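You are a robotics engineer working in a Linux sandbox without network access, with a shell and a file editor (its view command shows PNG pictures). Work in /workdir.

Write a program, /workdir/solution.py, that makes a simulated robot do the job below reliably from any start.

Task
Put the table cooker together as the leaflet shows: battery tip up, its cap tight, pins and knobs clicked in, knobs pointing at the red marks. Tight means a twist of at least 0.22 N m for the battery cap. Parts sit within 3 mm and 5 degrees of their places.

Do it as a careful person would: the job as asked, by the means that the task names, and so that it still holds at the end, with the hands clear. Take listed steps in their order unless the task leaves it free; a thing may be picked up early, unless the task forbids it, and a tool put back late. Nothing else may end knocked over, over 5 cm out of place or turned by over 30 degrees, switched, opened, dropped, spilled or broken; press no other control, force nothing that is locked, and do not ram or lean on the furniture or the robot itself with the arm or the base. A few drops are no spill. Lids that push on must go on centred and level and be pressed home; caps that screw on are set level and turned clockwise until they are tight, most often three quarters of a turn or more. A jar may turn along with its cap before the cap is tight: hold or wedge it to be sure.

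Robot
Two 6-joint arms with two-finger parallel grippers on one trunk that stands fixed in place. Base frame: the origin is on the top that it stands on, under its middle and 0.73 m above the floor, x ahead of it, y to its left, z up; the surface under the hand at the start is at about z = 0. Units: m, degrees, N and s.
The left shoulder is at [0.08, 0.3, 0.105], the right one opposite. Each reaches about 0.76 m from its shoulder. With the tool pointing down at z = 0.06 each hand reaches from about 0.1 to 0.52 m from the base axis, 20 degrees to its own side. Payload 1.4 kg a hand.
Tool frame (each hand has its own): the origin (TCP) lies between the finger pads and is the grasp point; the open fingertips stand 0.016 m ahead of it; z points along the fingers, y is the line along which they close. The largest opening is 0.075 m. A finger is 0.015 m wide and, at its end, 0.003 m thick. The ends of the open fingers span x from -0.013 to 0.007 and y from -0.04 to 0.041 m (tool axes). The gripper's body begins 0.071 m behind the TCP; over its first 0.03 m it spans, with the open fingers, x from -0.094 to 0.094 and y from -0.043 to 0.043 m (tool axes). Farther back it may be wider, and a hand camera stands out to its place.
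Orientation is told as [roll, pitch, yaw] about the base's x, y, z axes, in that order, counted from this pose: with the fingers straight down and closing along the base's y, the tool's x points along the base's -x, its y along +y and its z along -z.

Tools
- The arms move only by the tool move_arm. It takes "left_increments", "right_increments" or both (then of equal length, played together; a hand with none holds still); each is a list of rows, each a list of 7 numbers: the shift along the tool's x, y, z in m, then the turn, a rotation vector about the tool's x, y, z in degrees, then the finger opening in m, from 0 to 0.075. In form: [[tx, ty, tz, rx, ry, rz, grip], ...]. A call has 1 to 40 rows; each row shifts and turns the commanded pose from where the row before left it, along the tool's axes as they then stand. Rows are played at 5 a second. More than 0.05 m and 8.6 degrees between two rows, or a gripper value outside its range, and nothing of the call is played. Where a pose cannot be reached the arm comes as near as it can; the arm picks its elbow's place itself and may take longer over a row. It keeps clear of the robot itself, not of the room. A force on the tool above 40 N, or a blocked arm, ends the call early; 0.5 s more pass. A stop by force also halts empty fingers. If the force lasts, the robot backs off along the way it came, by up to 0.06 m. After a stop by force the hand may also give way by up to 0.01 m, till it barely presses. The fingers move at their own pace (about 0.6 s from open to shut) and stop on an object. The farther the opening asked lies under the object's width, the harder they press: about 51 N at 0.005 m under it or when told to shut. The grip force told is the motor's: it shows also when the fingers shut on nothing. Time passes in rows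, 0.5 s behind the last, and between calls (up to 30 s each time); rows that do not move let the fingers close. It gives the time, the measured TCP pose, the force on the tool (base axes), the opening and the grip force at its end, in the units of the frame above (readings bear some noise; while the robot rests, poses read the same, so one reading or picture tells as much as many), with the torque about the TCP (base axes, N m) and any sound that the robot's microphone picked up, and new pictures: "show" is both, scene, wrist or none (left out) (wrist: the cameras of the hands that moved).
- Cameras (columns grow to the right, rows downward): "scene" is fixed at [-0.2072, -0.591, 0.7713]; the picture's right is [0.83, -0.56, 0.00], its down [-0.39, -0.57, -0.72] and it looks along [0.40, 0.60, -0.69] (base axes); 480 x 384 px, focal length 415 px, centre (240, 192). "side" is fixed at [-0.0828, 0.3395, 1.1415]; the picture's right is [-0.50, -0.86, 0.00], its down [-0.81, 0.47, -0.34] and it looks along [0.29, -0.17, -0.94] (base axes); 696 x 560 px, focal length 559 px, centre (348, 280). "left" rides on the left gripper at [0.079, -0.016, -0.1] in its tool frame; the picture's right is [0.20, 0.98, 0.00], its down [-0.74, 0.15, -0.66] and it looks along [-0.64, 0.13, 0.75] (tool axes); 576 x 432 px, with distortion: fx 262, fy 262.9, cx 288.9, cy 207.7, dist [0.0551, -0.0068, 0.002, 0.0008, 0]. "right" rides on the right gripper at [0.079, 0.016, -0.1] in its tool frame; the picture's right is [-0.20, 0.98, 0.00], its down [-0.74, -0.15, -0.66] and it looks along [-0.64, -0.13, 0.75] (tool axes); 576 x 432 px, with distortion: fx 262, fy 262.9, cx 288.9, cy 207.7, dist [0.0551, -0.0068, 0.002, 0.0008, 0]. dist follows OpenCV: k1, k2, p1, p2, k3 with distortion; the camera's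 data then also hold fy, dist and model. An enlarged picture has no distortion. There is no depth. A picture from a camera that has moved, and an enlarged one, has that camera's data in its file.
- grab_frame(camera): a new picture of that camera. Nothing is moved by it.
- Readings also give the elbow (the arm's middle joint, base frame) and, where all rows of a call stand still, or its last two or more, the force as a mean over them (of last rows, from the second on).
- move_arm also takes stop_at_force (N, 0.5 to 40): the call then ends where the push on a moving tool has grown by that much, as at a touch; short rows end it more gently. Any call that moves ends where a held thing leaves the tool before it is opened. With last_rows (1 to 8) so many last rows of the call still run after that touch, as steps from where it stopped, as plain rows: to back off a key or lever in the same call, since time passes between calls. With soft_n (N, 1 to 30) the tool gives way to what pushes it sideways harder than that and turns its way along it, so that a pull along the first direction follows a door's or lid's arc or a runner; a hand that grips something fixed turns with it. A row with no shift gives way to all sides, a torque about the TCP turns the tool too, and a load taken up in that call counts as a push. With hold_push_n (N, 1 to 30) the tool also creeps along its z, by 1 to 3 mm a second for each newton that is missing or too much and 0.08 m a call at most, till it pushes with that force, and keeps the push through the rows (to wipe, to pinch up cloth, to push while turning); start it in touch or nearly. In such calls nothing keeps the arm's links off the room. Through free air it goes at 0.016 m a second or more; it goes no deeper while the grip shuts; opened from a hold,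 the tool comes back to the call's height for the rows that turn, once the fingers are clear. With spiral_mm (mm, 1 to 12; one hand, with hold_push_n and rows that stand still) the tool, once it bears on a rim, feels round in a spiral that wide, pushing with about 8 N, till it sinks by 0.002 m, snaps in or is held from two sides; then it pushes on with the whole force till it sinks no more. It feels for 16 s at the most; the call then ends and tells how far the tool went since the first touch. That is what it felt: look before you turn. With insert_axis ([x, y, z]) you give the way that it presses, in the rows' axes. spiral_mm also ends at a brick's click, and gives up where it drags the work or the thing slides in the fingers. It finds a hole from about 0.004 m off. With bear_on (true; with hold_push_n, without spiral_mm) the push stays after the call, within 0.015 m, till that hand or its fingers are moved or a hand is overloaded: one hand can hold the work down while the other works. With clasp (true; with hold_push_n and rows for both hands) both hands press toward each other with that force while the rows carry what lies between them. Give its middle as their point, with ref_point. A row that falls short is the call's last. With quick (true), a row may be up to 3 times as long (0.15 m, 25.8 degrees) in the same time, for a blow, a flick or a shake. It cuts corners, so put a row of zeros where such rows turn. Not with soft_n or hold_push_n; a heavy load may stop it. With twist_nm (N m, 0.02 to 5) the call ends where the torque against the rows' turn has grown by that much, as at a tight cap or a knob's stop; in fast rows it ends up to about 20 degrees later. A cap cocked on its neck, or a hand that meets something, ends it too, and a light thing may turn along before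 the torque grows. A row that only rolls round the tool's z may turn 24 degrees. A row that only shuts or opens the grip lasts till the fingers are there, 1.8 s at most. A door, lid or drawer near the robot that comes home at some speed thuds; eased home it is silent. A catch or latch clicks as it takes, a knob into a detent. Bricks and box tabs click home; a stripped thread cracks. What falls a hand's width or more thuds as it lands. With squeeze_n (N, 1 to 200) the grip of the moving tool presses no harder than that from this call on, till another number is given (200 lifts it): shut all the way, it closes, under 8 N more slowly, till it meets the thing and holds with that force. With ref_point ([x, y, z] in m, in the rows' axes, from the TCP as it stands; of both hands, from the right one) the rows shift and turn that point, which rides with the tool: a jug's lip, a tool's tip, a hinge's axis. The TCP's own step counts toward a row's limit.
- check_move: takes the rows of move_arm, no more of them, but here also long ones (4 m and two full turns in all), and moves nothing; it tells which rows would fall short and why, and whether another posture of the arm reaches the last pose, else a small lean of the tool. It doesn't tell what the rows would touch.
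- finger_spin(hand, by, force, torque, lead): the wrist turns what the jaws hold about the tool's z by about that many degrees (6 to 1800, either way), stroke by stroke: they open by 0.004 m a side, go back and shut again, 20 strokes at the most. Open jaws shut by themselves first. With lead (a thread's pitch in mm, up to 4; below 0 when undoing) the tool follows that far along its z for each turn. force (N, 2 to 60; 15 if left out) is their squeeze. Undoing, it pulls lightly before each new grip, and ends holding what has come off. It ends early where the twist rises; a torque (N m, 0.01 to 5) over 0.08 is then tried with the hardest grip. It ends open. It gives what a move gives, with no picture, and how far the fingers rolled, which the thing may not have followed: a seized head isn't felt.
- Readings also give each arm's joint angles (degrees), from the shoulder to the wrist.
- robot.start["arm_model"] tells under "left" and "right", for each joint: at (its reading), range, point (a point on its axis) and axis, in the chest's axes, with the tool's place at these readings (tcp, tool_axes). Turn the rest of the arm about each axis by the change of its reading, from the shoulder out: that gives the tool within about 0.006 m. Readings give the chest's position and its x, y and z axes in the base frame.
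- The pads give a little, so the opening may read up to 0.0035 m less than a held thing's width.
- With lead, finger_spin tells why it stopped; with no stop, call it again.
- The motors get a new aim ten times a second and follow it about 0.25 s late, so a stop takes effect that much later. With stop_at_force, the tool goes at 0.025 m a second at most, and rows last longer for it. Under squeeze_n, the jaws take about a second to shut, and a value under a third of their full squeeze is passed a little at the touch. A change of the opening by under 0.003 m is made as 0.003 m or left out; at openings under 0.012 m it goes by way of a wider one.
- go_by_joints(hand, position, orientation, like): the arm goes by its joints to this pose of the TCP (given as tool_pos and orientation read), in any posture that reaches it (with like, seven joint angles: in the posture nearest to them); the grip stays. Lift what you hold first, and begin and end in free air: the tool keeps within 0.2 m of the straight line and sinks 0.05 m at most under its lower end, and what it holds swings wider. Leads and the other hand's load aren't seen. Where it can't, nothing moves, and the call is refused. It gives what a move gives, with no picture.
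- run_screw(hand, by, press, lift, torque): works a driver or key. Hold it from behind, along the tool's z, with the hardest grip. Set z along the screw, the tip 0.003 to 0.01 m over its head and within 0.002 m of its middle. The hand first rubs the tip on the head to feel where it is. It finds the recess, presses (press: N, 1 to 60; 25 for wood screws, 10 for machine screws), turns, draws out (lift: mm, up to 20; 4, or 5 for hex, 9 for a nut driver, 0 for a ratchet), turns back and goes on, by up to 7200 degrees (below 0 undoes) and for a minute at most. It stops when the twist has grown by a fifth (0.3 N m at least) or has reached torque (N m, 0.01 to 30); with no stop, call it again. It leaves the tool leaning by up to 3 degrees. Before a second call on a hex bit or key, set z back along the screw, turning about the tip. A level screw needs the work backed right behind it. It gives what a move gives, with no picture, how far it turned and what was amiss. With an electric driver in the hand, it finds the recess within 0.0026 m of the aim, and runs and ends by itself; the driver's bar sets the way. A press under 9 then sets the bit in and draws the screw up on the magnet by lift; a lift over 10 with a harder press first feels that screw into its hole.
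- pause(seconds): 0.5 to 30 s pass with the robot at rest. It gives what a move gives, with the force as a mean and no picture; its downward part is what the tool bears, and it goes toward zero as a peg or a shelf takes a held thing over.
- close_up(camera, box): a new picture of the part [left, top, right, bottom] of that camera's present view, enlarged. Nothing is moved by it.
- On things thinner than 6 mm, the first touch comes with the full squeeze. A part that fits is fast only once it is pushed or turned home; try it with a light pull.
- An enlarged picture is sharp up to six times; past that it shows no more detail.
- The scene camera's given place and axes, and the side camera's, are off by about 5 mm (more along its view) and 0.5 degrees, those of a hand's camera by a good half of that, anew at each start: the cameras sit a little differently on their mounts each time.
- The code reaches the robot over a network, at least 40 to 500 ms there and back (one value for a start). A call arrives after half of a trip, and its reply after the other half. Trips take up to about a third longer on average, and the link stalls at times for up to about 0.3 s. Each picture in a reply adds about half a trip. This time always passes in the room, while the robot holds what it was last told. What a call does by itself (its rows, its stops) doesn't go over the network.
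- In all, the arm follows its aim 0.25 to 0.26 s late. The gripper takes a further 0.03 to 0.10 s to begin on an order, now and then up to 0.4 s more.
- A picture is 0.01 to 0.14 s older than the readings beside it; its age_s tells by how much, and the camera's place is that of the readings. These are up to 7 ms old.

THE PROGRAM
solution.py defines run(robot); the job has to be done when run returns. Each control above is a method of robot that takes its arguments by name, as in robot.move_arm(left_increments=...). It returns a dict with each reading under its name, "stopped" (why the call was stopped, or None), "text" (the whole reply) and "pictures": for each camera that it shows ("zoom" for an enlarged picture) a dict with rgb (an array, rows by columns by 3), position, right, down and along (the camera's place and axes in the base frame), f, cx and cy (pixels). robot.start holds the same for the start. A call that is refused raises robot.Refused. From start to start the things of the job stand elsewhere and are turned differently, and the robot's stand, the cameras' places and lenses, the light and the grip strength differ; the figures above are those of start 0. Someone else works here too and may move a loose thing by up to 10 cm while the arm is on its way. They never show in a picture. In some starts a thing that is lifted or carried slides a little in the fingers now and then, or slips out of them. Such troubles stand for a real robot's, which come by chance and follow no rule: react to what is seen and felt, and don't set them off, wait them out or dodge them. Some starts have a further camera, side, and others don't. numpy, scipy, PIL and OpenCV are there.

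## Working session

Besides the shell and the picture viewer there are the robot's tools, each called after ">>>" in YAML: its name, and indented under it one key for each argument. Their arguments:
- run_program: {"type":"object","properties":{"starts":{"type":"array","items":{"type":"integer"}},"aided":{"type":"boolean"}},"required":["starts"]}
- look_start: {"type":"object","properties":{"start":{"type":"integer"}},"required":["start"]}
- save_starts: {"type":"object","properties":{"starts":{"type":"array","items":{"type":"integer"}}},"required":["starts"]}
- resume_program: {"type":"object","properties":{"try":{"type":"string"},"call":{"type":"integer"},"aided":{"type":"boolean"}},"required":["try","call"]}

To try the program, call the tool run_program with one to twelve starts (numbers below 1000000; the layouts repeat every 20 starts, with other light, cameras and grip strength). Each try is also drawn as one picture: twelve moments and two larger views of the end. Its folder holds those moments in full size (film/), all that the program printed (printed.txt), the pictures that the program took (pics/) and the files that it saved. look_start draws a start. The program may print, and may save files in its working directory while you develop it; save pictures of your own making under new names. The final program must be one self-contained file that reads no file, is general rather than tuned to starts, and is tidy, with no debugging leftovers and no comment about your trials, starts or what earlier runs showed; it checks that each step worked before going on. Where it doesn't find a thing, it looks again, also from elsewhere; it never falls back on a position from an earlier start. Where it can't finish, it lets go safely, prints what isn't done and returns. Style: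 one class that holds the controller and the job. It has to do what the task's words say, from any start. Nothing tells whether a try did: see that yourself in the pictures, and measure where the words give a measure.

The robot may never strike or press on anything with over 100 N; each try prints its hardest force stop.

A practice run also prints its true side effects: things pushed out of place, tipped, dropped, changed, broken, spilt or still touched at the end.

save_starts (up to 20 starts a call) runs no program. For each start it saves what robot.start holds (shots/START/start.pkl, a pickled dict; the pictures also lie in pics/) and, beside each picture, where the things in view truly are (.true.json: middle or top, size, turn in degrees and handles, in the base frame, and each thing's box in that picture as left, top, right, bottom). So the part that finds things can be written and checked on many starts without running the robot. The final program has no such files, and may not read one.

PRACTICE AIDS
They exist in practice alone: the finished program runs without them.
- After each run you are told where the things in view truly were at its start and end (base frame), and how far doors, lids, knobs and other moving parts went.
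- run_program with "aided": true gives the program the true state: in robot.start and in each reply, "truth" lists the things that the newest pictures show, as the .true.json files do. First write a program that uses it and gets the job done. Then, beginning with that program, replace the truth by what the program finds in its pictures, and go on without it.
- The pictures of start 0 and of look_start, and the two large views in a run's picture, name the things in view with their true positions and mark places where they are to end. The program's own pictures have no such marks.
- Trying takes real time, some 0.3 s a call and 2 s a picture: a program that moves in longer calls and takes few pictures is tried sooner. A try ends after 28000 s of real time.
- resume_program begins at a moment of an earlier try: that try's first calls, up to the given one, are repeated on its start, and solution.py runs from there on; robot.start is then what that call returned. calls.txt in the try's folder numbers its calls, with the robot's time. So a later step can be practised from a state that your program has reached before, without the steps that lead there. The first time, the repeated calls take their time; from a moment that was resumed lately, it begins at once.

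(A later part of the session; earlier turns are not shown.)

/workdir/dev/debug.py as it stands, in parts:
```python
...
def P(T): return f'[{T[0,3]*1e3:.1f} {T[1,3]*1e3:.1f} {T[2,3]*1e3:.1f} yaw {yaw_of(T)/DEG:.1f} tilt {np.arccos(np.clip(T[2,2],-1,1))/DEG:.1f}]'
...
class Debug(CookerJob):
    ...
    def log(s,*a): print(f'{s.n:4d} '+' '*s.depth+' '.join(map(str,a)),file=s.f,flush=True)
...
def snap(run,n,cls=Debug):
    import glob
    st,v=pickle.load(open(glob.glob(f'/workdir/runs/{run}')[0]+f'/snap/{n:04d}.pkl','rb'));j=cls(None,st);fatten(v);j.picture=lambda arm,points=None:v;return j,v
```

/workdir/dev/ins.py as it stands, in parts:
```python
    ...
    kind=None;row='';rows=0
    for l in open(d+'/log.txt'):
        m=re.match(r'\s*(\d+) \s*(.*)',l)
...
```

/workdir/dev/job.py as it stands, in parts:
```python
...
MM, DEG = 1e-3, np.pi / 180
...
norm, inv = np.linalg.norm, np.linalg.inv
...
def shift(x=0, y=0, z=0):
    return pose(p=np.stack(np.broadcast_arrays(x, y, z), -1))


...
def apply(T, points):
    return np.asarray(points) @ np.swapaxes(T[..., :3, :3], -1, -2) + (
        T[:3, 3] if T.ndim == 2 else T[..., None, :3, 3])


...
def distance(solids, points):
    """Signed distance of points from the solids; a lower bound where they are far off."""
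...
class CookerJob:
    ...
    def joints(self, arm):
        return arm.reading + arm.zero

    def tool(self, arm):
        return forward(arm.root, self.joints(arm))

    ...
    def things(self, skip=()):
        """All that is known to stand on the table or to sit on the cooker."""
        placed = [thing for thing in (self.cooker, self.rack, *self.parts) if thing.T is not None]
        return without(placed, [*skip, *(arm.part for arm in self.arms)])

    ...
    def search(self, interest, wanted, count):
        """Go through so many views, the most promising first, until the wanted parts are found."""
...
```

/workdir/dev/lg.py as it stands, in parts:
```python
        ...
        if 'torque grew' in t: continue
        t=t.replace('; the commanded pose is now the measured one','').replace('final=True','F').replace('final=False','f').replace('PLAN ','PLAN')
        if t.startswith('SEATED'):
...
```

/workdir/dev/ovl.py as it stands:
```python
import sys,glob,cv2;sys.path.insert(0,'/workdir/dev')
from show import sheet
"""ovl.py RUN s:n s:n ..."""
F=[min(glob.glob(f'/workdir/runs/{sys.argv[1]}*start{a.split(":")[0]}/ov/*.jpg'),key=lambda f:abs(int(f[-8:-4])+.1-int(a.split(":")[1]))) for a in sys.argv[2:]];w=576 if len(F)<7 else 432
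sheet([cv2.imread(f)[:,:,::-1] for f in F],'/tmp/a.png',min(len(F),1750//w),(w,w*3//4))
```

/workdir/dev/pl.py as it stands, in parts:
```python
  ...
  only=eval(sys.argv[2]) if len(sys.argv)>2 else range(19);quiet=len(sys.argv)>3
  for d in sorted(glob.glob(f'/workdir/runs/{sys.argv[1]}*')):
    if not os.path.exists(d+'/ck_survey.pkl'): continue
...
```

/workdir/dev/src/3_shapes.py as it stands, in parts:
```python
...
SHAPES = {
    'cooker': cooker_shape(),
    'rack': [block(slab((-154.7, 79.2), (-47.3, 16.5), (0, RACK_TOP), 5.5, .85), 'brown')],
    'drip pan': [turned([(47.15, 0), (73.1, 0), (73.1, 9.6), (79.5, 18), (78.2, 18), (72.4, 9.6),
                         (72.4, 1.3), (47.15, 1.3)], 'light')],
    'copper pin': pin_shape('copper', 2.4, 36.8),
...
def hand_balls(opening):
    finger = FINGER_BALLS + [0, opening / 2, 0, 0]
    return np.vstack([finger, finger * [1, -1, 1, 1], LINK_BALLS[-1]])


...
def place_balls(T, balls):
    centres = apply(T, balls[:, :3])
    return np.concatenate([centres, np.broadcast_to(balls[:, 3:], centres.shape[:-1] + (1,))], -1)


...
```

View /tmp/a.png

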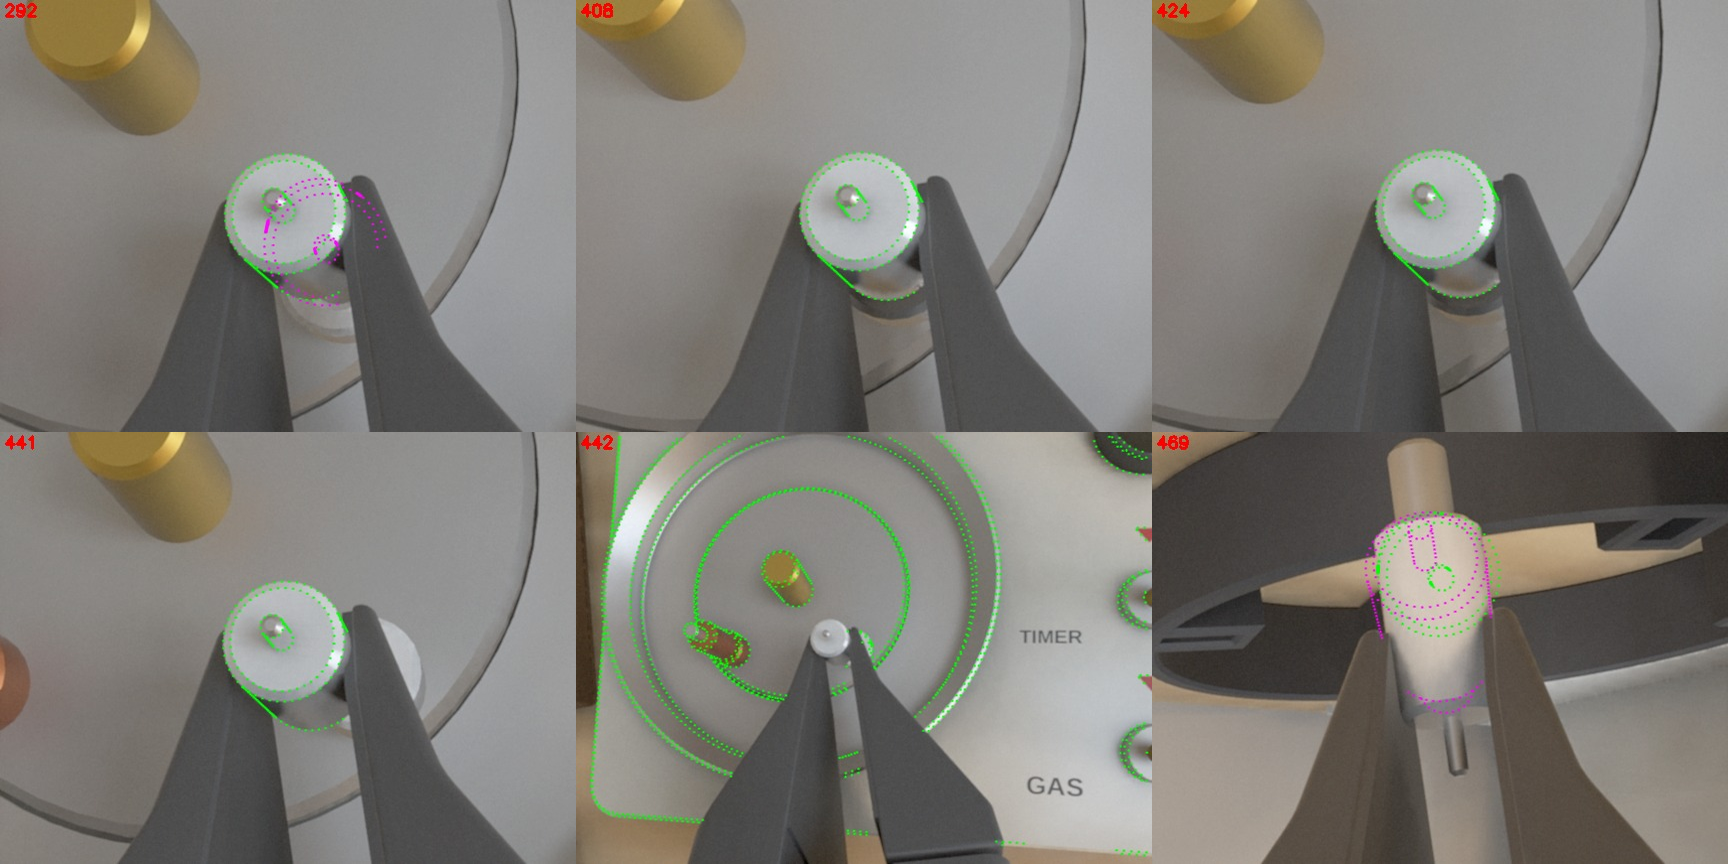

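```bash
cd /workdir/dev; cat > cx.py <<'EOF'
import sys,glob,re
"""cx.py RUN: feeds with many coaxes"""
for d in sorted(glob.glob(f'/workdir/runs/{sys.argv[1]}*')):
    L=open(d+'/log.txt').read().split('\n');plan=''
    for i,l in enumerate(L):
        if 'PLAN' in l and 'final=True' in l and 'held' not in l: plan=re.sub(r' \[.*','',l.split('PLAN')[1])
        if '> feed' in l:
            k=next((k for k in range(i,len(L)) if '< feed' in L[k] or '! feed' in L[k]),len(L)-1);n=sum('> coax' in x for x in L[i:k])
            if n>=2:
                print(d[-3:],l.split()[0],plan,'coaxes',n,' '.join(re.search(r'lower (\S+) -> (\S+)',x).expand(r'\1>\2') for x in L[i:k] if 'lower' in x)[:150],'...',L[k].split()[:4])
EOF
python cx.py 024; cat > t1.py <<'EOF'
from debug import *
for run,n in [('024*start129',408),('024*start129',292)]:
    j,v=snap(run,n);arm=v.arm;T=j.tool(arm)
    print(P(T@arm.hold),'q',j.joints(arm)/DEG,'tool',P(T))
    for dz in (0,-.003,-.012):
      B=place_balls(shift(z=dz)@T,hand_balls(.0095))
      for t in j.things():
        g=distance(SHAPES[t.kind],apply(inv(t.T),B[:,:3]))-B[:,3]
        if g.min()<.012: print(dz,t.kind,round(g.min()*1e3,1),hand_balls(.0095)[g.argmin()]*1e3)
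EOF
python t1.py; grep -n "FITS = " -A12 src/3_shapes.py
```

```text
120 327  white pin  left final=True c4.0 t-45 coaxes 2 6.5>8.8 3.0>8.5 8.5>6.5 3.0>6.9 6.9>6.0 ... ['335', '<', 'feed', '0.007231']
122 273  white pin  left final=True c4.6 t-45 coaxes 2 6.5>7.9 3.0>8.1 8.1>5.6 2.1>6.4 6.4>4.9 ... ['281', '<', 'feed', '0.006751']
124 288  copper pin  left final=True c4.0 t-45 coaxes 2 6.5>7.7 3.0>7.5 7.5>5.0 1.5>5.5 5.5>4.9 ... ['296', '<', 'feed', '0.005118']
124 356  white pin  left final=True c5.0 t-45 coaxes 3 6.5>8.2 3.0>8.4 8.4>7.7 3.3>6.8 6.8>5.2 1.7>5.6 5.6>5.1 ... ['368', '<', 'feed', '0.005504']
124 812  battery  left final=True c4.9 t38 coaxes 9 48.5>49.5 45.0>49.2 49.2>48.4 37.2>35.8 25.8>35.5 35.5>34.5 25.5>33.6 33.6>31.9 23.6>31.6 31.6>30.1 21.6>30.0 30.0>26.7 20.0>26.4 26.4>21.0 16.4>21.0  ... ['837', '<', 'feed', '0.009577']
124 874  battery  left final=True c4.9 t38 coaxes 2 48.5>51.8 51.8>51.4 42.2>42.4 32.4>31.8 21.8>21.3 11.3>11.4 7.0>10.9 10.9>10.3 ... ['886', '<', 'feed', '0.0109']
124 1044  battery  left final=True c2.7 t20 coaxes 2 48.5>51.4 45.0>49.8 49.8>41.5 38.0>37.9 27.9>27.5 17.5>16.4 7.0>10.1 10.1>10.0 ... ['1055', '<', 'feed', '0.01016']
125 277  copper pin  left final=True c4.7 t-45 coaxes 2 6.5>8.2 3.0>7.6 7.6>5.3 1.8>6.2 6.2>5.3 ... ['285', '<', 'feed', '0.006625']
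125 414  white pin  left final=True c4.2 t-45 coaxes 3 6.5>9.2 3.0>8.1 8.1>6.2 2.7>7.8 7.8>6.2 2.7>7.2 7.2>6.5 ... ['424', '<', 'feed', '0.00736']
127 208  copper pin  left final=True c3.9 t-45 coaxes 2 6.5>8.1 3.0>8.0 8.0>7.5 2.9>6.5 6.5>5.1 ... ['218', '<', 'feed', '0.006272']
127 290  white pin  left final=True c3.9 t-45 coaxes 2 6.5>8.6 3.0>8.3 8.3>5.7 2.2>6.0 6.0>5.3 ... ['298', '<', 'feed', '0.006247']
128 219  copper pin  left final=True c4.1 t-45 coaxes 2 6.5>7.7 3.0>7.0 7.0>4.8 1.3>5.4 5.4>4.6 ... ['227', '<', 'feed', '0.005643']
128 287  white pin  right final=True c4.2 t-45 coaxes 64 6.5>8.9 3.0>7.9 7.9>5.2 1.7>7.7 7.7>5.3 1.8>7.6 7.6>5.1 1.6>7.9 7.9>5.2 1.7>7.8 7.8>5.2 1.7>8.2 8.2>5.2 1.7>7.9 7.9>5.1 1.6>7.8 7.8>5.1 1.6>8.0 8.0>5. ... ['419', '<', 'feed', '0.008049']
128 432  white pin  right final=True c4.2 t-45 coaxes 134 6.5>9.1 3.0>8.6 8.6>5.7 2.2>8.1 8.1>5.6 2.1>8.2 8.2>5.3 1.8>8.3 8.3>5.3 1.8>8.1 8.1>5.2 1.7>7.9 7.9>5.4 1.9>8.0 8.0>5.2 1.7>7.6 7.6>5.1 1.6>7.9 7.9>5. ... ['702', '<', 'feed', '0.004394']
128 716  white pin  right final=True c4.2 t-45 coaxes 2 6.5>9.0 3.0>8.8 8.8>7.3 3.8>8.8 8.8>7.5 ... ['724', '<', 'feed', '0.008361']
128 737  white pin  right final=True c4.2 t-45 coaxes 46 6.5>8.7 3.0>8.7 8.7>5.1 1.6>7.8 7.8>5.1 1.6>8.0 8.0>5.0 1.5>8.1 8.1>5.3 1.8>8.4 8.4>4.9 1.4>7.9 7.9>5.1 1.6>8.2 8.2>4.8 1.3>8.4 8.4>5.1 1.6>7.7 7.7>4. ... ['833', '<', 'feed', '0.002636']
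128 904  white pin  left final=True c4.7 t-45 coaxes 2 6.5>8.5 3.0>6.9 6.9>5.2 1.7>6.0 6.0>4.7 ... ['912', '<', 'feed', '0.005737']
129 250  copper pin  left final=True c3.9 t-45 coaxes 2 6.5>8.0 3.0>7.5 7.5>5.4 1.9>6.0 6.0>4.7 ... ['258', '<', 'feed', '0.005931']
129 295  white pin  right final=True c5.4 t-45 coaxes 43 6.5>8.5 3.0>8.5 8.5>4.5 1.0>8.2 8.2>4.8 1.3>7.9 7.9>4.7 1.2>8.3 8.3>4.6 1.1>7.9 7.9>4.8 1.3>8.3 8.3>4.8 1.3>7.6 7.6>4.6 1.1>7.7 7.7>4.6 1.1>7.6 7.6>4. ... ['399', '<', 'feed', '0.007133']
135 278  white pin  right final=True c3.9 t-45 coaxes 43 6.5>8.3 3.0>8.5 8.5>5.0 1.5>7.5 7.5>4.7 1.2>8.0 8.0>5.1 1.6>7.9 7.9>5.0 1.5>7.9 7.9>5.0 1.5>8.3 8.3>5.1 1.6>8.2 8.2>5.1 1.6>8.1 8.1>4.8 1.3>7.2 7.2>4. ... ['368', '<', 'feed', '0.00825']
135 381  white pin  right final=True c3.9 t-45 coaxes 40 6.5>8.7 3.0>8.0 8.0>5.1 1.6>7.5 7.5>5.3 1.8>8.0 8.0>5.3 1.8>8.1 8.1>5.3 1.8>8.5 8.5>5.7 2.2>8.6 8.6>5.1 1.6>8.2 8.2>5.3 1.8>7.9 7.9>5.5 2.0>8.9 8.9>5. ... ['465', '<', 'feed', '0.008626']
135 479  white pin  right final=True c3.9 t-45 coaxes 71 6.5>8.4 3.0>8.1 8.1>5.0 1.5>7.6 7.6>5.1 1.6>7.6 7.6>5.1 1.6>7.7 7.7>4.9 1.4>7.6 7.6>5.0 1.5>7.5 7.5>4.8 1.3>7.6 7.6>5.1 1.6>7.7 7.7>4.7 1.2>8.4 8.4>4. ... ['626', '<', 'feed', '0.008323']
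135 638  white pin  right final=True c3.9 t-45 coaxes 48 6.5>9.1 3.0>8.9 8.9>7.6 3.3>8.7 8.7>7.7 3.0>8.5 8.5>5.1 1.6>8.1 8.1>5.5 2.0>8.5 8.5>5.4 1.9>8.7 8.7>7.6 3.3>8.6 8.6>5.2 1.7>8.5 8.5>5.3 1.8>8.1 8.1>5. ... ['741', '<', 'feed', '0.008375']
135 785  white pin  right final=True c5.1 t-40 coaxes 37 6.5>13.3 13.3>7.5 4.0>8.4 8.4>4.9 1.4>7.5 7.5>4.6 1.1>7.7 7.7>4.7 1.2>7.8 7.8>4.7 1.2>7.7 7.7>4.9 1.4>7.4 7.4>4.6 1.1>8.1 8.1>4.9 1.4>7.1 7.1>4.7 1.2> ... ['867', '<', 'feed', '0.008086']
135 880  white pin  right final=True c5.1 t-40 coaxes 24 6.5>8.5 3.0>8.3 8.3>5.4 1.9>8.1 8.1>5.7 2.2>7.4 7.4>5.2 1.7>8.2 8.2>5.4 1.9>8.1 8.1>5.4 1.9>7.4 7.4>5.4 1.9>8.2 8.2>5.4 1.9>7.4 7.4>5.3 1.8>8.0 8.0>5. ... ['932', '<', 'feed', '0.008677']
136 233  copper pin  left final=True c4.0 t-45 coaxes 3 6.5>7.1 3.0>7.1 7.1>6.6 2.1>5.8 5.8>4.2 0.7>4.6 4.6>4.1 ... ['245', '<', 'feed', '0.004713']
136 299  white pin  left final=True c4.9 t-45 coaxes 2 6.5>7.4 3.0>7.3 7.3>4.7 1.2>4.9 4.9>4.4 ... ['307', '<', 'feed', '0.004966']
137 329  copper pin  left final=True c5.0 t-45 coaxes 2 6.5>9.0 3.0>8.8 8.8>7.2 3.7>7.6 7.6>6.4 ... ['337', '<', 'feed', '0.007564']
[279.6 151.6 66.9 yaw -171.0 tilt 1.9] q [  82.85   35.07   82.68   48.27   40.71 -111.69] tool [269.5 150.4 91.4 yaw 10.1 tilt 137.1]
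0 cooker 4.0 [-6.57 -6.12 14.8   1.38]
0 drip pan 4.8 [-31.96 -10.36 -20.     5.34]
-0.003 cooker 1.3 [-6.57  6.12 14.8   1.38]
-0.003 drip pan 1.8 [-31.96 -10.36 -20.     5.34]
-0.012 cooker -2.5 [ 1.54  6.12 14.8   1.38]
-0.012 drip pan -5.0 [-31.96 -10.36 -20.     5.34]
[280.2 152.5 77.5 yaw -171.3 tilt 0.5] q [  83.16   34.02   82.51   48.36   41.99 -111.2 ] tool [269.2 150.6 103.6 yaw 8.7 tilt 135.6]
-0.012 cooker 4.2 [-6.57  6.12 14.8   1.38]
-0.012 drip pan 4.2 [-31.96 -10.36 -20.     5.34]
197:FITS = {'drip pan': (15, 4.5, 0), 'copper pin': (9, 10.5, 23), 'white pin': (9, 10.5, 23), 'burner head': (26, 4, 0),
198-        'flame ring': (4, 2.5, 0), 'crown': (10, 4, 0), 'ring cover': (5, 3, 0), 'crown cover': (6, 3, 0),
199-        'wind guard': (17, 4.5, 0), 'pot rest': (16, 5, 0), 'battery': (51, 8, 0), 'cap': (2, 3.5, 0),
200-        'collar': (5, 2.5, 0), 'black knob': (13.5, 9, 28), 'red knob': (13.5, 9, 28)}
201-CAP_TWIST, CAP_TURNS, CAP_PITCH = .3, 4, 2 * MM
202-
203-
204-def clear_height(kind):
205-    """From what height over its seat a part is clear of all that it passes on its way in."""
206-    return {'drip pan': 23, 'wind guard': 45}.get(kind, FITS[kind][0]) * MM
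207-
208-
209-# For each round kind: the height of the finger tips on it, and its width there (mm).
```

```bash
cd /workdir/dev; cat > px.py <<'EOF'
import sys,glob,re
"""px.py RUNGLOB kindword: presses"""
for d in sorted(glob.glob(f'/workdir/runs/{sys.argv[1]}*')):
    try: L=open(d+'/log.txt').read().split('\n')
    except Exception: continue
    plan='';h=''
    for i,l in enumerate(L):
        if 'PLAN' in l and 'final=True' in l and 'held' not in l: plan=re.sub(r' +',' ',re.sub(r' \[.*|final=True','',l.split('PLAN')[1]))
        if '< feed' in l: h=f'{float(l.split()[3])*1e3:.1f}'
        if '> press' in l and sys.argv[2] in plan:
            k=next((k for k in range(i,len(L)) if '< press' in L[k]),len(L)-1);b=' '.join(L[i:k+1]);m=re.search(r'pressed F (\[.*?\]) lead (\[.*?\])',b)
            if m: print(d.split('/')[-1][1:3],d.split('start')[1],l.split()[0],plan,'h',h,'n',int(L[k].split()[0])-int(l.split()[0])-1,'SNAP' if 'press True' in b else 'blocked' if 'blocked' in b else '----',m[1],re.sub(r'\.\d*','',re.sub(r' +',' ',m[2])))
EOF
python px.py '02[134]' pin
```

```text
21 76 213  copper pin left c3.9 t-45 h 6.2 n 3 SNAP [2.6, -0.2, 13.5] [ 0 2 2 0 -14 0]
21 76 278  white pin left c4.9 t-45 h 5.9 n 3 SNAP [4.0, 0.0, 12.9] [ 0 2 2 2 -14 0]
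21 79 247  copper pin left c4.9 t-45 h 6.5 n 3 SNAP [2.0, 0.1, 15.1] [ 0 1 1 -4 -14 -0]
21 79 311  white pin left c4.0 t-45 h 6.1 n 4 SNAP [2.7, 0.2, 20.1] [-0 1 2 -4 19 0]
21 80 222  copper pin left c4.3 t-40 h 6.4 n 4 SNAP [1.3, 2.2, 17.7] [ -0 1 1 -10 16 -0]
21 80 292  white pin left c4.6 t-45 h 6.8 n 4 SNAP [5.5, 0.5, 17.6] [-0 1 2 -8 18 -0]
21 81 288  copper pin left c5.3 t-45 h 7.9 n 4 ---- [0.1, 0.8, 21.5] [ -0 0 2 -11 -17 -0]
21 81 307  copper pin left c5.3 t-45 h 5.2 n 3 SNAP [0.4, -2.4, 12.9] [ 0 0 0 -7 -12 -0]
21 81 375  white pin left c4.6 t-45 h 5.7 n 4 SNAP [2.9, 3.4, 18.2] [-0 0 1 -7 18 -0 ]
21 85 263  copper pin left c4.1 t-45 h 5.9 n 3 SNAP [2.0, -2.9, 15.1] [ 0 2 2 2 -14 0 ]
21 85 362  white pin right c4.3 t-45 h 5.0 n 3 SNAP [0.9, 2.8, 17.4] [ -0 5 3 5 -14 0]
21 88 398  copper pin left c4.1 t-45 h 6.0 n 3 SNAP [2.6, -0.5, 12.3] [-0 1 3 3 14 0]
21 88 470  white pin left c4.1 t-45 h 6.8 n 3 SNAP [-0.2, -0.7, 14.9] [-0 2 2 0 14 0]
23 103 208  copper pin left c3.9 t-45 h 6.0 n 4 SNAP [2.2, -6.7, 17.3] [ 0 1 2 -4 -19 -0]
23 103 276  white pin right c4.5 t-45 h 4.7 n 3 SNAP [1.8, 0.8, 15.2] [ 0 4 3 3 -14 0 ]
23 111 243  copper pin left c3.9 t-45 h 3.9 n 4 ---- [1.1, -2.6, 19.3] [ -0 2 3 -5 -19 -0]
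23 111 262  copper pin left c3.9 t-45 h 2.8 n 3 SNAP [2.1, -0.5, 12.3] [ 0 1 2 -1 -14 -0]
23 111 331  white pin right c4.4 t-45 h 7.1 n 4 ---- [0.7, -0.8, 21.4] [ 0 7 4 2 -20 0]
23 111 348  white pin right c4.4 t-45 h 7.6 n 5 ---- [-1.2, 1.4, 27.1] [ 0 8 4 3 -24 0]
23 111 363  white pin right c4.4 t-45 h 4.4 n 3 SNAP [-0.1, -2.4, 14.8] [ 0 5 3 2 -14 0]
23 114 318  copper pin left c3.9 t-45 h 6.0 n 3 SNAP [1.0, -3.0, 13.8] [ 0 1 1 -6 -13 -0]
23 117 251  copper pin left c3.9 t-45 h 5.4 n 4 SNAP [4.9, -0.3, 19.4] [ -0 1 2 -6 -19 -0]
23 117 319  white pin left c4.9 t-45 h 7.3 n 4 SNAP [6.9, -0.4, 17.9] [ 0 1 3 -0 -20 -0 ]
23 118 334  copper pin left c4.3 t-45 h 4.1 n 3 SNAP [2.8, -2.2, 13.6] [ 0 2 2 1 -14 0]
23 118 401  white pin right c3.8 t-45 h 5.0 n 3 SNAP [1.4, -4.3, 13.6] [ 0 5 2 2 -14 0]
23 79 206  copper pin left c5.5 t-45 h 5.1 n 4 ---- [-0.4, -1.9, 19.8] [ 0 1 3 -5 19 -0]
23 80 279  copper pin left c4.6 t-45 h 6.2 n 4 SNAP [0.3, -4.2, 17.1] [ 0 0 1 -10 -17 0]
23 80 348  white pin left c4.0 t-45 h 6.6 n 4 SNAP [2.2, 0.5, 17.5] [-0 1 1 -7 18 -0 ]
23 81 231  copper pin left c5.2 t-45 h 4.0 n 3 SNAP [3.4, -5.0, 13.0] [ -0 0 1 -8 -13 -0]
23 81 297  white pin left c4.3 t-45 h 5.9 n 4 SNAP [-0.1, 1.1, 17.5] [-0 1 2 -6 18 0]
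24 120 266  copper pin left c4.6 t-45 h 6.2 n 4 SNAP [-0.5, -2.8, 18.9] [ 0 1 1 -10 -16 -0]
24 120 335  white pin left c4.0 t-45 h 7.2 n 4 SNAP [1.1, -1.0, 17.4] [-0 1 2 -6 17 0]
24 122 240  copper pin left c4.0 t-45 h 7.3 n 3 SNAP [1.0, -0.8, 13.0] [ 0 1 2 -3 -13 -0 ]
24 122 281  white pin left c4.6 t-45 h 6.8 n 4 SNAP [3.6, 0.1, 16.2] [ 0 2 3 5 -18 -0]
24 124 259  copper pin left c4.0 t-45 h 7.4 n 4 ---- [-0.4, -0.7, 21.4] [ -0 3 2 -6 -19 -0]
24 124 276  copper pin left c4.0 t-45 h 7.5 n 5 ---- [0.0, -0.5, 25.7] [ -0 4 3 -7 -23 -0]
24 124 296  copper pin left c4.0 t-45 h 5.1 n 3 SNAP [-0.5, -2.8, 14.5] [ 0 2 2 -4 -14 -0]
24 124 368  white pin left c5.0 t-45 h 5.5 n 3 SNAP [3.0, -0.6, 13.0] [ 0 2 2 3 -14 0]
24 125 285  copper pin left c4.7 t-45 h 6.6 n 3 SNAP [4.6, 0.4, 13.3] [-0 2 2 4 14 0]
24 125 424  white pin left c4.2 t-45 h 7.4 n 3 SNAP [1.7, -0.9, 14.4] [-0 2 2 1 14 0]
24 127 218  copper pin left c3.9 t-45 h 6.3 n 3 SNAP [4.3, -1.6, 11.6] [ 0 1 2 2 -14 -0]
24 127 279  white pin left c3.9 t-45 h 8.4 n 4 ---- [1.7, -2.1, 19.9] [ 0 2 3 2 20 0]
24 127 298  white pin left c3.9 t-45 h 6.2 n 4 SNAP [5.8, -0.1, 17.2] [-0 2 3 3 19 0]
24 128 227  copper pin left c4.1 t-45 h 5.6 n 4 SNAP [1.6, -0.9, 18.8] [ 0 2 2 -3 -18 -0]
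24 128 419  white pin right c4.2 t-45 h 8.0 n 4 ---- [-0.3, 0.7, 19.7] [ 0 6 4 1 -20 -0]
24 128 702  white pin right c4.2 t-45 h 4.4 n 5 blocked [0.7, -2.2, 3.3] [0 0 0 0 0 0]
24 128 724  white pin right c4.2 t-45 h 8.4 n 5 blocked [0.8, 0.0, 1.8] [0 0 0 0 0 0]
24 128 833  white pin right c4.2 t-45 h 2.6 n 6 blocked [-1.4, -1.9, 1.6] [0 0 0 0 0 0]
24 128 912  white pin left c4.7 t-45 h 5.7 n 3 SNAP [0.9, -1.2, 14.5] [-0 2 2 -2 14 0]
24 129 258  copper pin left c3.9 t-45 h 5.9 n 4 SNAP [-2.8, -3.9, 18.8] [ 0 2 2 -8 -17 -0]
24 129 399  white pin right c5.4 t-45 h 7.1 n 4 ---- [-2.3, -3.3, 20.6] [ 0 6 5 5 -18 -0]
24 129 414  white pin right c5.4 t-45 h 1.6 n 5 blocked [-0.3, 4.2, 4.5] [0 0 0 0 0 0]
24 129 430  white pin right c5.4 t-45 h 1.4 n 6 blocked [-0.6, 1.5, 1.2] [ 0 0 0 -0 -0 -0]
24 129 451  white pin right c5.4 t-45 h 7.0 n 5 blocked [-0.9, 3.1, 4.6] [0 0 0 0 0 0]
24 133 230  copper pin left c3.9 t-45 h 6.5 n 3 SNAP [2.5, -0.3, 12.2] [ 0 1 2 0 -14 0]
24 133 295  white pin left c5.0 t-45 h 5.7 n 3 SNAP [0.9, 1.4, 12.2] [ 0 1 3 4 -13 -0]
24 135 214  copper pin left c4.6 t-45 h 6.8 n 4 SNAP [1.2, 0.8, 18.8] [-0 2 3 1 18 0]
24 135 368  white pin right c3.9 t-45 h 8.2 n 4 blocked [-0.4, -0.2, 1.9] [0 0 0 0 0 0]
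24 135 465  white pin right c3.9 t-45 h 8.6 n 5 blocked [0.7, -0.6, 1.2] [0 0 0 0 0 0]
24 135 626  white pin right c3.9 t-45 h 8.3 n 4 blocked [-0.4, -2.6, 0.7] [0 0 0 0 0 0]
24 135 741  white pin right c3.9 t-45 h 8.4 n 5 blocked [-0.2, -0.4, 1.1] [0 0 0 0 0 0]
24 135 867  white pin right c5.1 t-40 h 8.1 n 4 ---- [-5.5, -3.9, 19.2] [-0 7 4 1 17 0]
24 135 932  white pin right c5.1 t-40 h 8.7 n 5 ---- [1.8, 2.4, 26.1] [ 0 8 6 1 21 0]
24 136 245  copper pin left c4.0 t-45 h 4.7 n 3 SNAP [2.6, -0.2, 14.9] [ 0 2 2 -0 -14 -0]
24 136 307  white pin left c4.9 t-45 h 5.0 n 3 SNAP [1.0, 2.1, 14.5] [ 0 2 3 2 -14 -0]
24 137 337  copper pin left c5.0 t-45 h 7.6 n 4 ---- [0.2, 4.4, 20.1] [-0 1 2 -5 18 -0]
24 137 355  copper pin left c5.0 t-45 h 8.7 n 5 ---- [2.3, 3.2, 25.7] [-0 2 3 -7 23 -0 ]
24 137 373  copper pin left c5.0 t-45 h 8.5 n 6 ---- [0.9, 1.0, 29.4] [-0 2 3 -9 28 0]
24 137 393  copper pin left c5.0 t-45 h 8.6 n 6 ---- [-1.5, 0.9, 29.9] [-0 2 3 -8 28 -0]
24 137 444  copper pin left c5.2 t-40 h 7.1 n 4 SNAP [1.0, -3.0, 19.2] [ 0 2 1 -13 -14 -0]
24 137 510  white pin left c4.5 t-35 h 9.0 n 4 ---- [3.0, -1.0, 20.8] [ 0 1 3 -0 17 0]
24 137 527  white pin left c4.5 t-35 h 7.8 n 4 SNAP [5.4, 2.6, 17.4] [-0 1 3 0 17 -0]
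```

```bash
cd /workdir/dev; cat > py.py <<'EOF'
import sys,glob,re
for d in sorted(glob.glob(f'/workdir/runs/{sys.argv[1]}*')):
    L=open(d+'/log.txt').read().split('\n');plan=''
    V=lambda x:re.sub(r' +',' ',' '.join(re.search(r'\[(.*?)\]',x)[1].split()[:3]))
    for i,l in enumerate(L):
        if 'PLAN' in l and 'final=True' in l and 'held' not in l: plan=re.sub(r' +',' ',re.sub(r' \[.*|final=True| pin|c\d\S*','',l.split('PLAN')[1]));pin='pin' in l
        if '> feed' in l and pin:
            k=next((k for k in range(i,len(L)) if '< press' in L[k]),len(L)-1)
            lo=[x for x in L[i:k] if 'lower' in x][:3]
            s=[x for x in L[i-8:i] if 'settle' in x]
            print(d.split('start')[1],l.split()[0],plan,'SNAP' if 'True' in L[k] else '----','settle',V(s[-1]),'|',' | '.join(V(x) for x in lo))
EOF
python py.py 024
```

```text
120 260  copper left t-45 SNAP settle -0.1 -0.4 0.3 | -1.3 1.1 7.7 | -1.6 1.4 6.1 | -0.9 0.8 4.8
120 327  white left t-45 SNAP settle -0.2 -0.2 0.4 | 0. 1.7 8.8 | -0.3 1.7 8.6 | 1.4 2.2 6.5
122 234  copper left t-45 SNAP settle -0.2 0.3 1. | -0.6 -0.7 8.3 | -1.9 -1.3 8.1 | -0.4 -2. 7.4
122 273  white left t-45 SNAP settle 0.1 -0.1 0. | -0.5 -0.1 7.9 | -1.7 0.7 8.1 | 0.3 0.4 5.6
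124 253  copper left t-45 ---- settle 0.3 -0.2 0.1 | -0.7 -0.1 7.7 | -2. -0.8 7.6 | -0.1 -0.3 6.9
124 270  copper left t-45 ---- settle -0. 0. -0.6 | -1.2 0.2 7.9 | -2. 0.1 7.9 | -0.1 0.4 7.2
124 288  copper left t-45 SNAP settle -0.3 0.3 0.6 | 0.5 -0.4 7.7 | 0.1 -0. 7.5 | 1.5 -0.1 5.
124 356  white left t-45 SNAP settle 0.2 0.4 0.4 | -1. 0.6 8.2 | -2.3 -0.1 8.4 | -0.1 0.1 7.7
125 277  copper left t-45 SNAP settle 0.2 0.5 -0.2 | -1.1 -0.2 8.2 | -1.5 -0.4 7.6 | -0.5 -0.1 5.3
125 414  white left t-45 SNAP settle 0.4 0.5 -0. | -1.8 -0.4 9.2 | -2.2 -0.7 8.1 | -0.6 0.1 6.2
127 208  copper left t-45 SNAP settle -0.1 0.3 -0.4 | -1.4 -0.1 8.1 | -2.3 -0.4 8. | -0. -0.5 7.5
127 273  white left t-45 ---- settle -0.2 -0. 0.4 | -1.1 0.2 8.6 | -2.2 1.1 8.6 | -0. 0.7 7.8
127 290  white left t-45 SNAP settle 0.3 0.4 0.3 | -0.1 -1. 8.6 | -0.6 -1.8 8.3 | 1.2 -1.4 5.7
128 219  copper left t-45 SNAP settle -0.1 0.5 -0. | 0.3 0.5 7.7 | -0.6 0.9 7. | 0.8 0.5 4.8
128 287  white right t-45 ---- settle 0.1 -0.1 0.4 | -0.7 0.5 8.9 | -0.8 0.4 7.9 | 0.7 0.1 5.2
128 432  white right t-45 ---- settle -0.4 -2. 0.3 | -1.4 0.5 9.1 | -1.4 0.4 8.6 | 0.1 0.6 5.7
128 716  white right t-45 ---- settle -3.7 -0.5 2.8 | 0.5 -0.9 9. | -0.3 -0.5 8.8 | 1.4 -1.2 7.3
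128 737  white right t-45 ---- settle -0.1 -0.2 0.9 | 0.4 1.2 8.7 | -0.2 1.5 8.7 | 1.1 1.3 5.1
128 904  white left t-45 SNAP settle -0.6 -0. -0.4 | 0.4 1.4 8.5 | 0.4 0.6 7. | 1.2 0.7 5.2
129 250  copper left t-45 SNAP settle 0.4 0.2 0.4 | -0.1 -0.6 8.1 | -0.2 -0.6 7.5 | 1.6 -0.9 5.4
129 295  white right t-45 ---- settle -0.1 -0.1 0.4 | 0.1 -1.2 8.5 | -1.9 -1.4 8.5 | 1.8 0.8 4.6
129 412  white right t-45 ---- settle -1.4 -0.9 10.3 | 1.5 0.9 1.6 | 1. 1.1 1.6
129 428  white right t-45 ---- settle 0.1 0.1 10.1 | 0. -0.2 1.6 | 0.1 -0.2 1.4
129 445  white right t-45 ---- settle -0.7 0.5 -0.1 | -1. -1.8 8.8 | -2.1 -1.3 8.3 | 0.1 -0.8 6.9
133 224  copper left t-45 SNAP settle -0.2 0.2 -1.2 | -0.7 -0.4 8. | -1.9 -2. 7.8 | 0.9 -1.5 7.4
133 289  white left t-45 SNAP settle -0.5 -1. -0.5 | -0.1 0.2 7.2 | -1.7 -1.3 7.1 | -0.2 -0.8 6.3
135 208  copper left t-45 SNAP settle 0.1 -0. 0.3 | -0.8 -0.3 8. | -2.1 1.1 7.9 | 0.7 0.8 7.
135 278  white right t-45 ---- settle 0.7 -0.1 -1.6 | -0.3 0.5 8.3 | -0.4 0.5 8.5 | 1.6 0.1 5.
135 381  white right t-45 ---- settle -0.2 -1.2 1. | 0.6 0.4 8.7 | -0.3 0.9 8. | 1.4 0.4 5.1
135 479  white right t-45 ---- settle -0.3 0.7 0.8 | -1.3 -0. 8.4 | -0.9 -0.4 8.1 | 0.1 -0.5 5.
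135 638  white right t-45 ---- settle -0.5 -0.4 0.4 | -0.6 -2.4 9.1 | -0.9 -1. 8.8 | 1.1 -0.8 7.6
135 785  white right t-40 ---- settle 0.9 -0.4 -1.5 | -0.4 0.8 13.3 | 2.7 -0.3 7.5 | -0.5 -0.8 8.4
135 880  white right t-40 ---- settle 0.1 -1.1 -0.6 | -0. 0.2 8.5 | -0.4 -0. 8.3 | 0.5 0.2 5.5
136 233  copper left t-45 SNAP settle -0.1 -0. 1. | -0.6 0.5 7.1 | -1.9 0.1 7.1 | -0.4 0.9 6.6
136 299  white left t-45 SNAP settle -0.3 0.1 1. | 0.3 -0.4 7.4 | 0.1 -0. 7.3 | 1. 0.7 4.7
137 329  copper left t-45 ---- settle -0.3 -0.1 0.5 | -0.9 1.8 9. | -0.7 2.1 8.8 | 0.3 1.9 7.2
137 349  copper left t-45 ---- settle -0.2 -0.5 -0.7 | -0.8 -0.7 9.3 | -2.6 -0.2 9. | -0.6 -0.8 8.5
137 367  copper left t-45 ---- settle 0.3 0.2 0.5 | -1.3 0.5 9.1 | -2.8 0.4 8.7 | -0.8 -0.5 8.1
137 387  copper left t-45 ---- settle -0.3 -0.3 -0. | -2.5 -0.5 8.9 | -2.9 0.1 9.2 | -0.5 -0.8 8.4
137 438  copper left t-40 SNAP settle -0.2 -0.1 0.5 | -1.2 0.6 8.3 | -1.9 0.7 7.2 | -0.9 1.2 6.1
137 504  white left t-35 ---- settle 0.1 -0. 0.2 | -1.7 0.2 9. | -3.9 0.8 9. | -0.2 -0.1 8.3
137 521  white left t-35 SNAP settle -0. -0.3 -0.6 | -1.4 1.5 8.6 | -1.6 1.3 8. | -0.4 1.2 6.7
```

```bash
cd /workdir/dev; f=$(ls -d ../runs/024*start128); awk '($1>=412 && $1<=432)||($1>=696 && $1<=737)||($1>=829&&$1<=850)' $f/log.txt | grep -v "> [cfs]\|match\|< coax\|OORTEXT" | cut -c1-150 | sed 's/  */ /g; s/; the commanded.*//'; python ovl.py 024 128:283 128:428 128:712 128:733 135:377 135:475
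```

```text
 412 lower 8.4 -> 5.4 [-1.9 0.7 5.4 0.5 -0.5 -0.1] F [0.2, 1.0, 1.8]
 413 lower 1.9 -> 8.4 [-3.2 0.8 8.4 0.3 0.8 -0.1] F [-0.4, -0.9, -0.3]
 414 lower 8.4 -> 5.8 [-2.5 0.9 5.8 0.4 -0.6 -0.1] F [0.1, 3.5, 1.0]
 415 lower 2.3 -> 8.6 [-4.5 2. 8.6 0.5 0.8 -0.3] F [1.0, 2.3, 0.5]
 416 lower 8.6 -> 7.5 [-2.7 3.3 7.5 1.1 -0.2 -0.2] F [0.5, -0.4, 2.3]
 419 < feed 0.008049 cpu 0.8
 419 > press right 23 
 423 pressed F [-0.3, 0.7, 19.7] lead [ 0.09 6.86 4.33 1.06 -20.39 -0.32]
 424 < press False cpu 0.0
 424 > touch_up right 0.0009513 
 425 lower 15.0 -> 16.3 [-3.7 1.5 16.3 1. 0.5 -0.6] F [-0.5, 7.2, 0.0]
 427 settle x2 [ 2.1 -1.1 -1.6 -0.3 -0.2 0.2] sag [ 0.38 -0.3 0.43 -1. -0.25 0.12]
 428 load change [ 1.4 -0.3 -0.5 -0.3 -3.8 -0. ] vs plan (tool) [-0.4 -0.3 -1.5] opening 9.5
 429 < sight_seat [311.2 130.4 62.6 yaw 172.4 tilt 0.1] cpu 0.8
 432 settle x3 [-0.4 -2. 0.3 -0.6 -0.1 -0. ] sag [ 0.37 -0.45 0.71 -1. -0.24 -0.08]
 696 lower -0.4 -> 4.5 [-1.1 0.2 4.5 -0.7 2.9 -0.7] F [0.3, -1.6, 1.3]
 697 lower 4.5 -> 2.3 [ 0.5 0.2 2.3 -0.4 1.7 -0.6] F [0.5, -1.8, 4.1]
 698 lower -1.2 -> 4.6 [-1. 0.2 4.6 -1.1 2.8 -0.6] F [-0.2, -0.2, 2.0]
 699 lower 4.6 -> 2.2 [ 0.4 0.7 2.2 -0.5 1.8 -0.5] F [0.1, -7.2, 3.7]
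 700 lower -1.3 -> 4.8 [-0.9 0.2 4.8 -0.8 3.1 -0.6] F [0.3, -0.6, 1.3]
 701 lower 4.8 -> 2.5 [ 0.7 0.2 2.5 -0.7 1.8 -0.6] F [0.3, -1.6, 4.2]
 702 lower -1.0 -> 4.4 [-1. 0.5 4.4 -0.9 3. -0.7] F [0.2, -7.3, 1.1]
 702 < feed 0.004394 cpu 1.6
 702 > press right 28 
 707 STOPPED stopped in row 5 (right hand): the arm was blocked (hand on something outside)
 707 pressed F [0.7, -2.2, 3.3] lead [0. 0. 0. 0. 0. 0.]
 708 < press False cpu 0.0
 708 > touch_up right 0.004606 
 709 lower 15.0 -> 9.8 [ 0.9 0.1 9.8 0.3 1.4 -0.2] F [-0.1, 6.5, 2.2]
 711 settle x2 [-0.8 -0.2 5.1 -0.3 0.3 0. ] sag [ 0.19 -0.93 0. -0.25 -0.48 -0.14]
 712 load change [-0.9 -0.4 -4.4 0.2 -0.1 0.2] vs plan (tool) [-0.3 -0.2 -1.8] opening 9.5
 713 < sight_seat [310.7 130.9 62.2 yaw 172.4 tilt 0.1] cpu 0.8
 716 settle x3 [-3.7 -0.5 2.8 -0.3 0.6 -0.3] sag [-0.08 -0.94 -0.63 -0.01 0.32 0.08]
 717 lower 6.5 -> 9.0 [ 0.5 -0.9 9. 0. 0.4 0.1] F [-0.3, 2.3, 0.0]
 718 lower 3.0 -> 8.8 [-0.3 -0.5 8.8 -0.1 1.1 0.1] F [-0.5, -1.8, 0.7]
 719 lower 8.8 -> 7.3 [ 1.4 -1.2 7.3 0.2 -0.1 0.2] F [0.4, 0.7, 3.0]
 720 lower 3.8 -> 8.8 [-0.7 -0.7 8.8 -0. 1. 0.1] F [0.0, 0.9, 0.5]
 721 lower 8.8 -> 7.5 [ 1.7 -0.7 7.5 0.2 -0. 0.2] F [0.4, 0.5, 2.8]
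 724 < feed 0.008361 cpu 0.1
 724 > press right 33 
 729 STOPPED stopped in row 5 (right hand): the arm was blocked
 729 pressed F [0.8, 0.0, 1.8] lead [0. 0. 0. 0. 0. 0.]
 730 < press False cpu 0.0
 730 > touch_up right 0.0006389 
 731 lower 15.0 -> 12.8 [ 1.9 -2.1 12.8 0.1 -0.3 -0.1] F [-0.2, 5.2, 1.1]
 733 settle x2 [-1.5 0.4 -0.2 0.2 0.4 0.2] sag [-0.19 -1. -0.25 -0.6 1. -0.16]
 734 load change [-0.2 -0. -0.5 0. 0.2 0. ] vs plan (tool) [-0.1 -0.1 -1.8] opening 9.5
 735 < sight_seat [311.5 130.3 62.5 yaw 172.3 tilt 0.1] cpu 0.9
 737 settle x2 [-0.1 -0.2 0.9 -0.1 0.2 0.1] sag [-0.14 -1. -0.17 -0.76 1. -0.22]
 829 lower 2.0 -> 8.8 [ 3.1 3.1 8.8 -0.2 1.3 0.1] F [1.6, -1.3, 0.4]
 830 lower 8.8 -> 7.4 [ 5.8 4. 7.4 0.6 -0. 0.2] F [0.9, -3.7, 3.0]
 833 lower -1.3 -> 2.6 [ 7.5 6.7 2.7 0.8 -0. 0.3] F [-1.3, -0.9, 0.0]
 833 < feed 0.002636 cpu 0.5
 833 > press right 38 
 839 STOPPED stopped in row 5 (right hand): the arm was blocked (hand on something outside)
 839 pressed F [-1.4, -1.9, 1.6] lead [0. 0. 0. 0. 0. 0.]
 840 < press False cpu 0.0
 841 lower 15.0 -> 9.0 [ 3.1 -3.6 9. 0.3 0.5 0.5] F [-0.5, -0.2, -0.6]
 841 ! insert: RuntimeError('the white pin does not go in')
 841 ! put: RuntimeError('the white pin does not go in')
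 841 ! advance: RuntimeError('the white pin does not go in')
 841 > recover 
 843 PLAN held final=False c1.4 [123.0 -2.9 5.5 yaw 16.6 tilt 90.0]
 843 > put 
 847 load change [ 0.2 0.1 0.3 0.1 -0.2 0. ] vs plan (tool) [ 0. -0.1 -2.1] opening 9.5
 849 settle x2 [-3.3 2.4 2.1 0.2 0.8 -0.4] sag [ 0.17 -0.23 -0.2 -0.2 0.34 0.12]
 850 lower 6.0 -> 6.5 [ 6.5 -0.4 0.5 -0.1 0.2 0.1] F [0.8, 1.0, -0.7]
```

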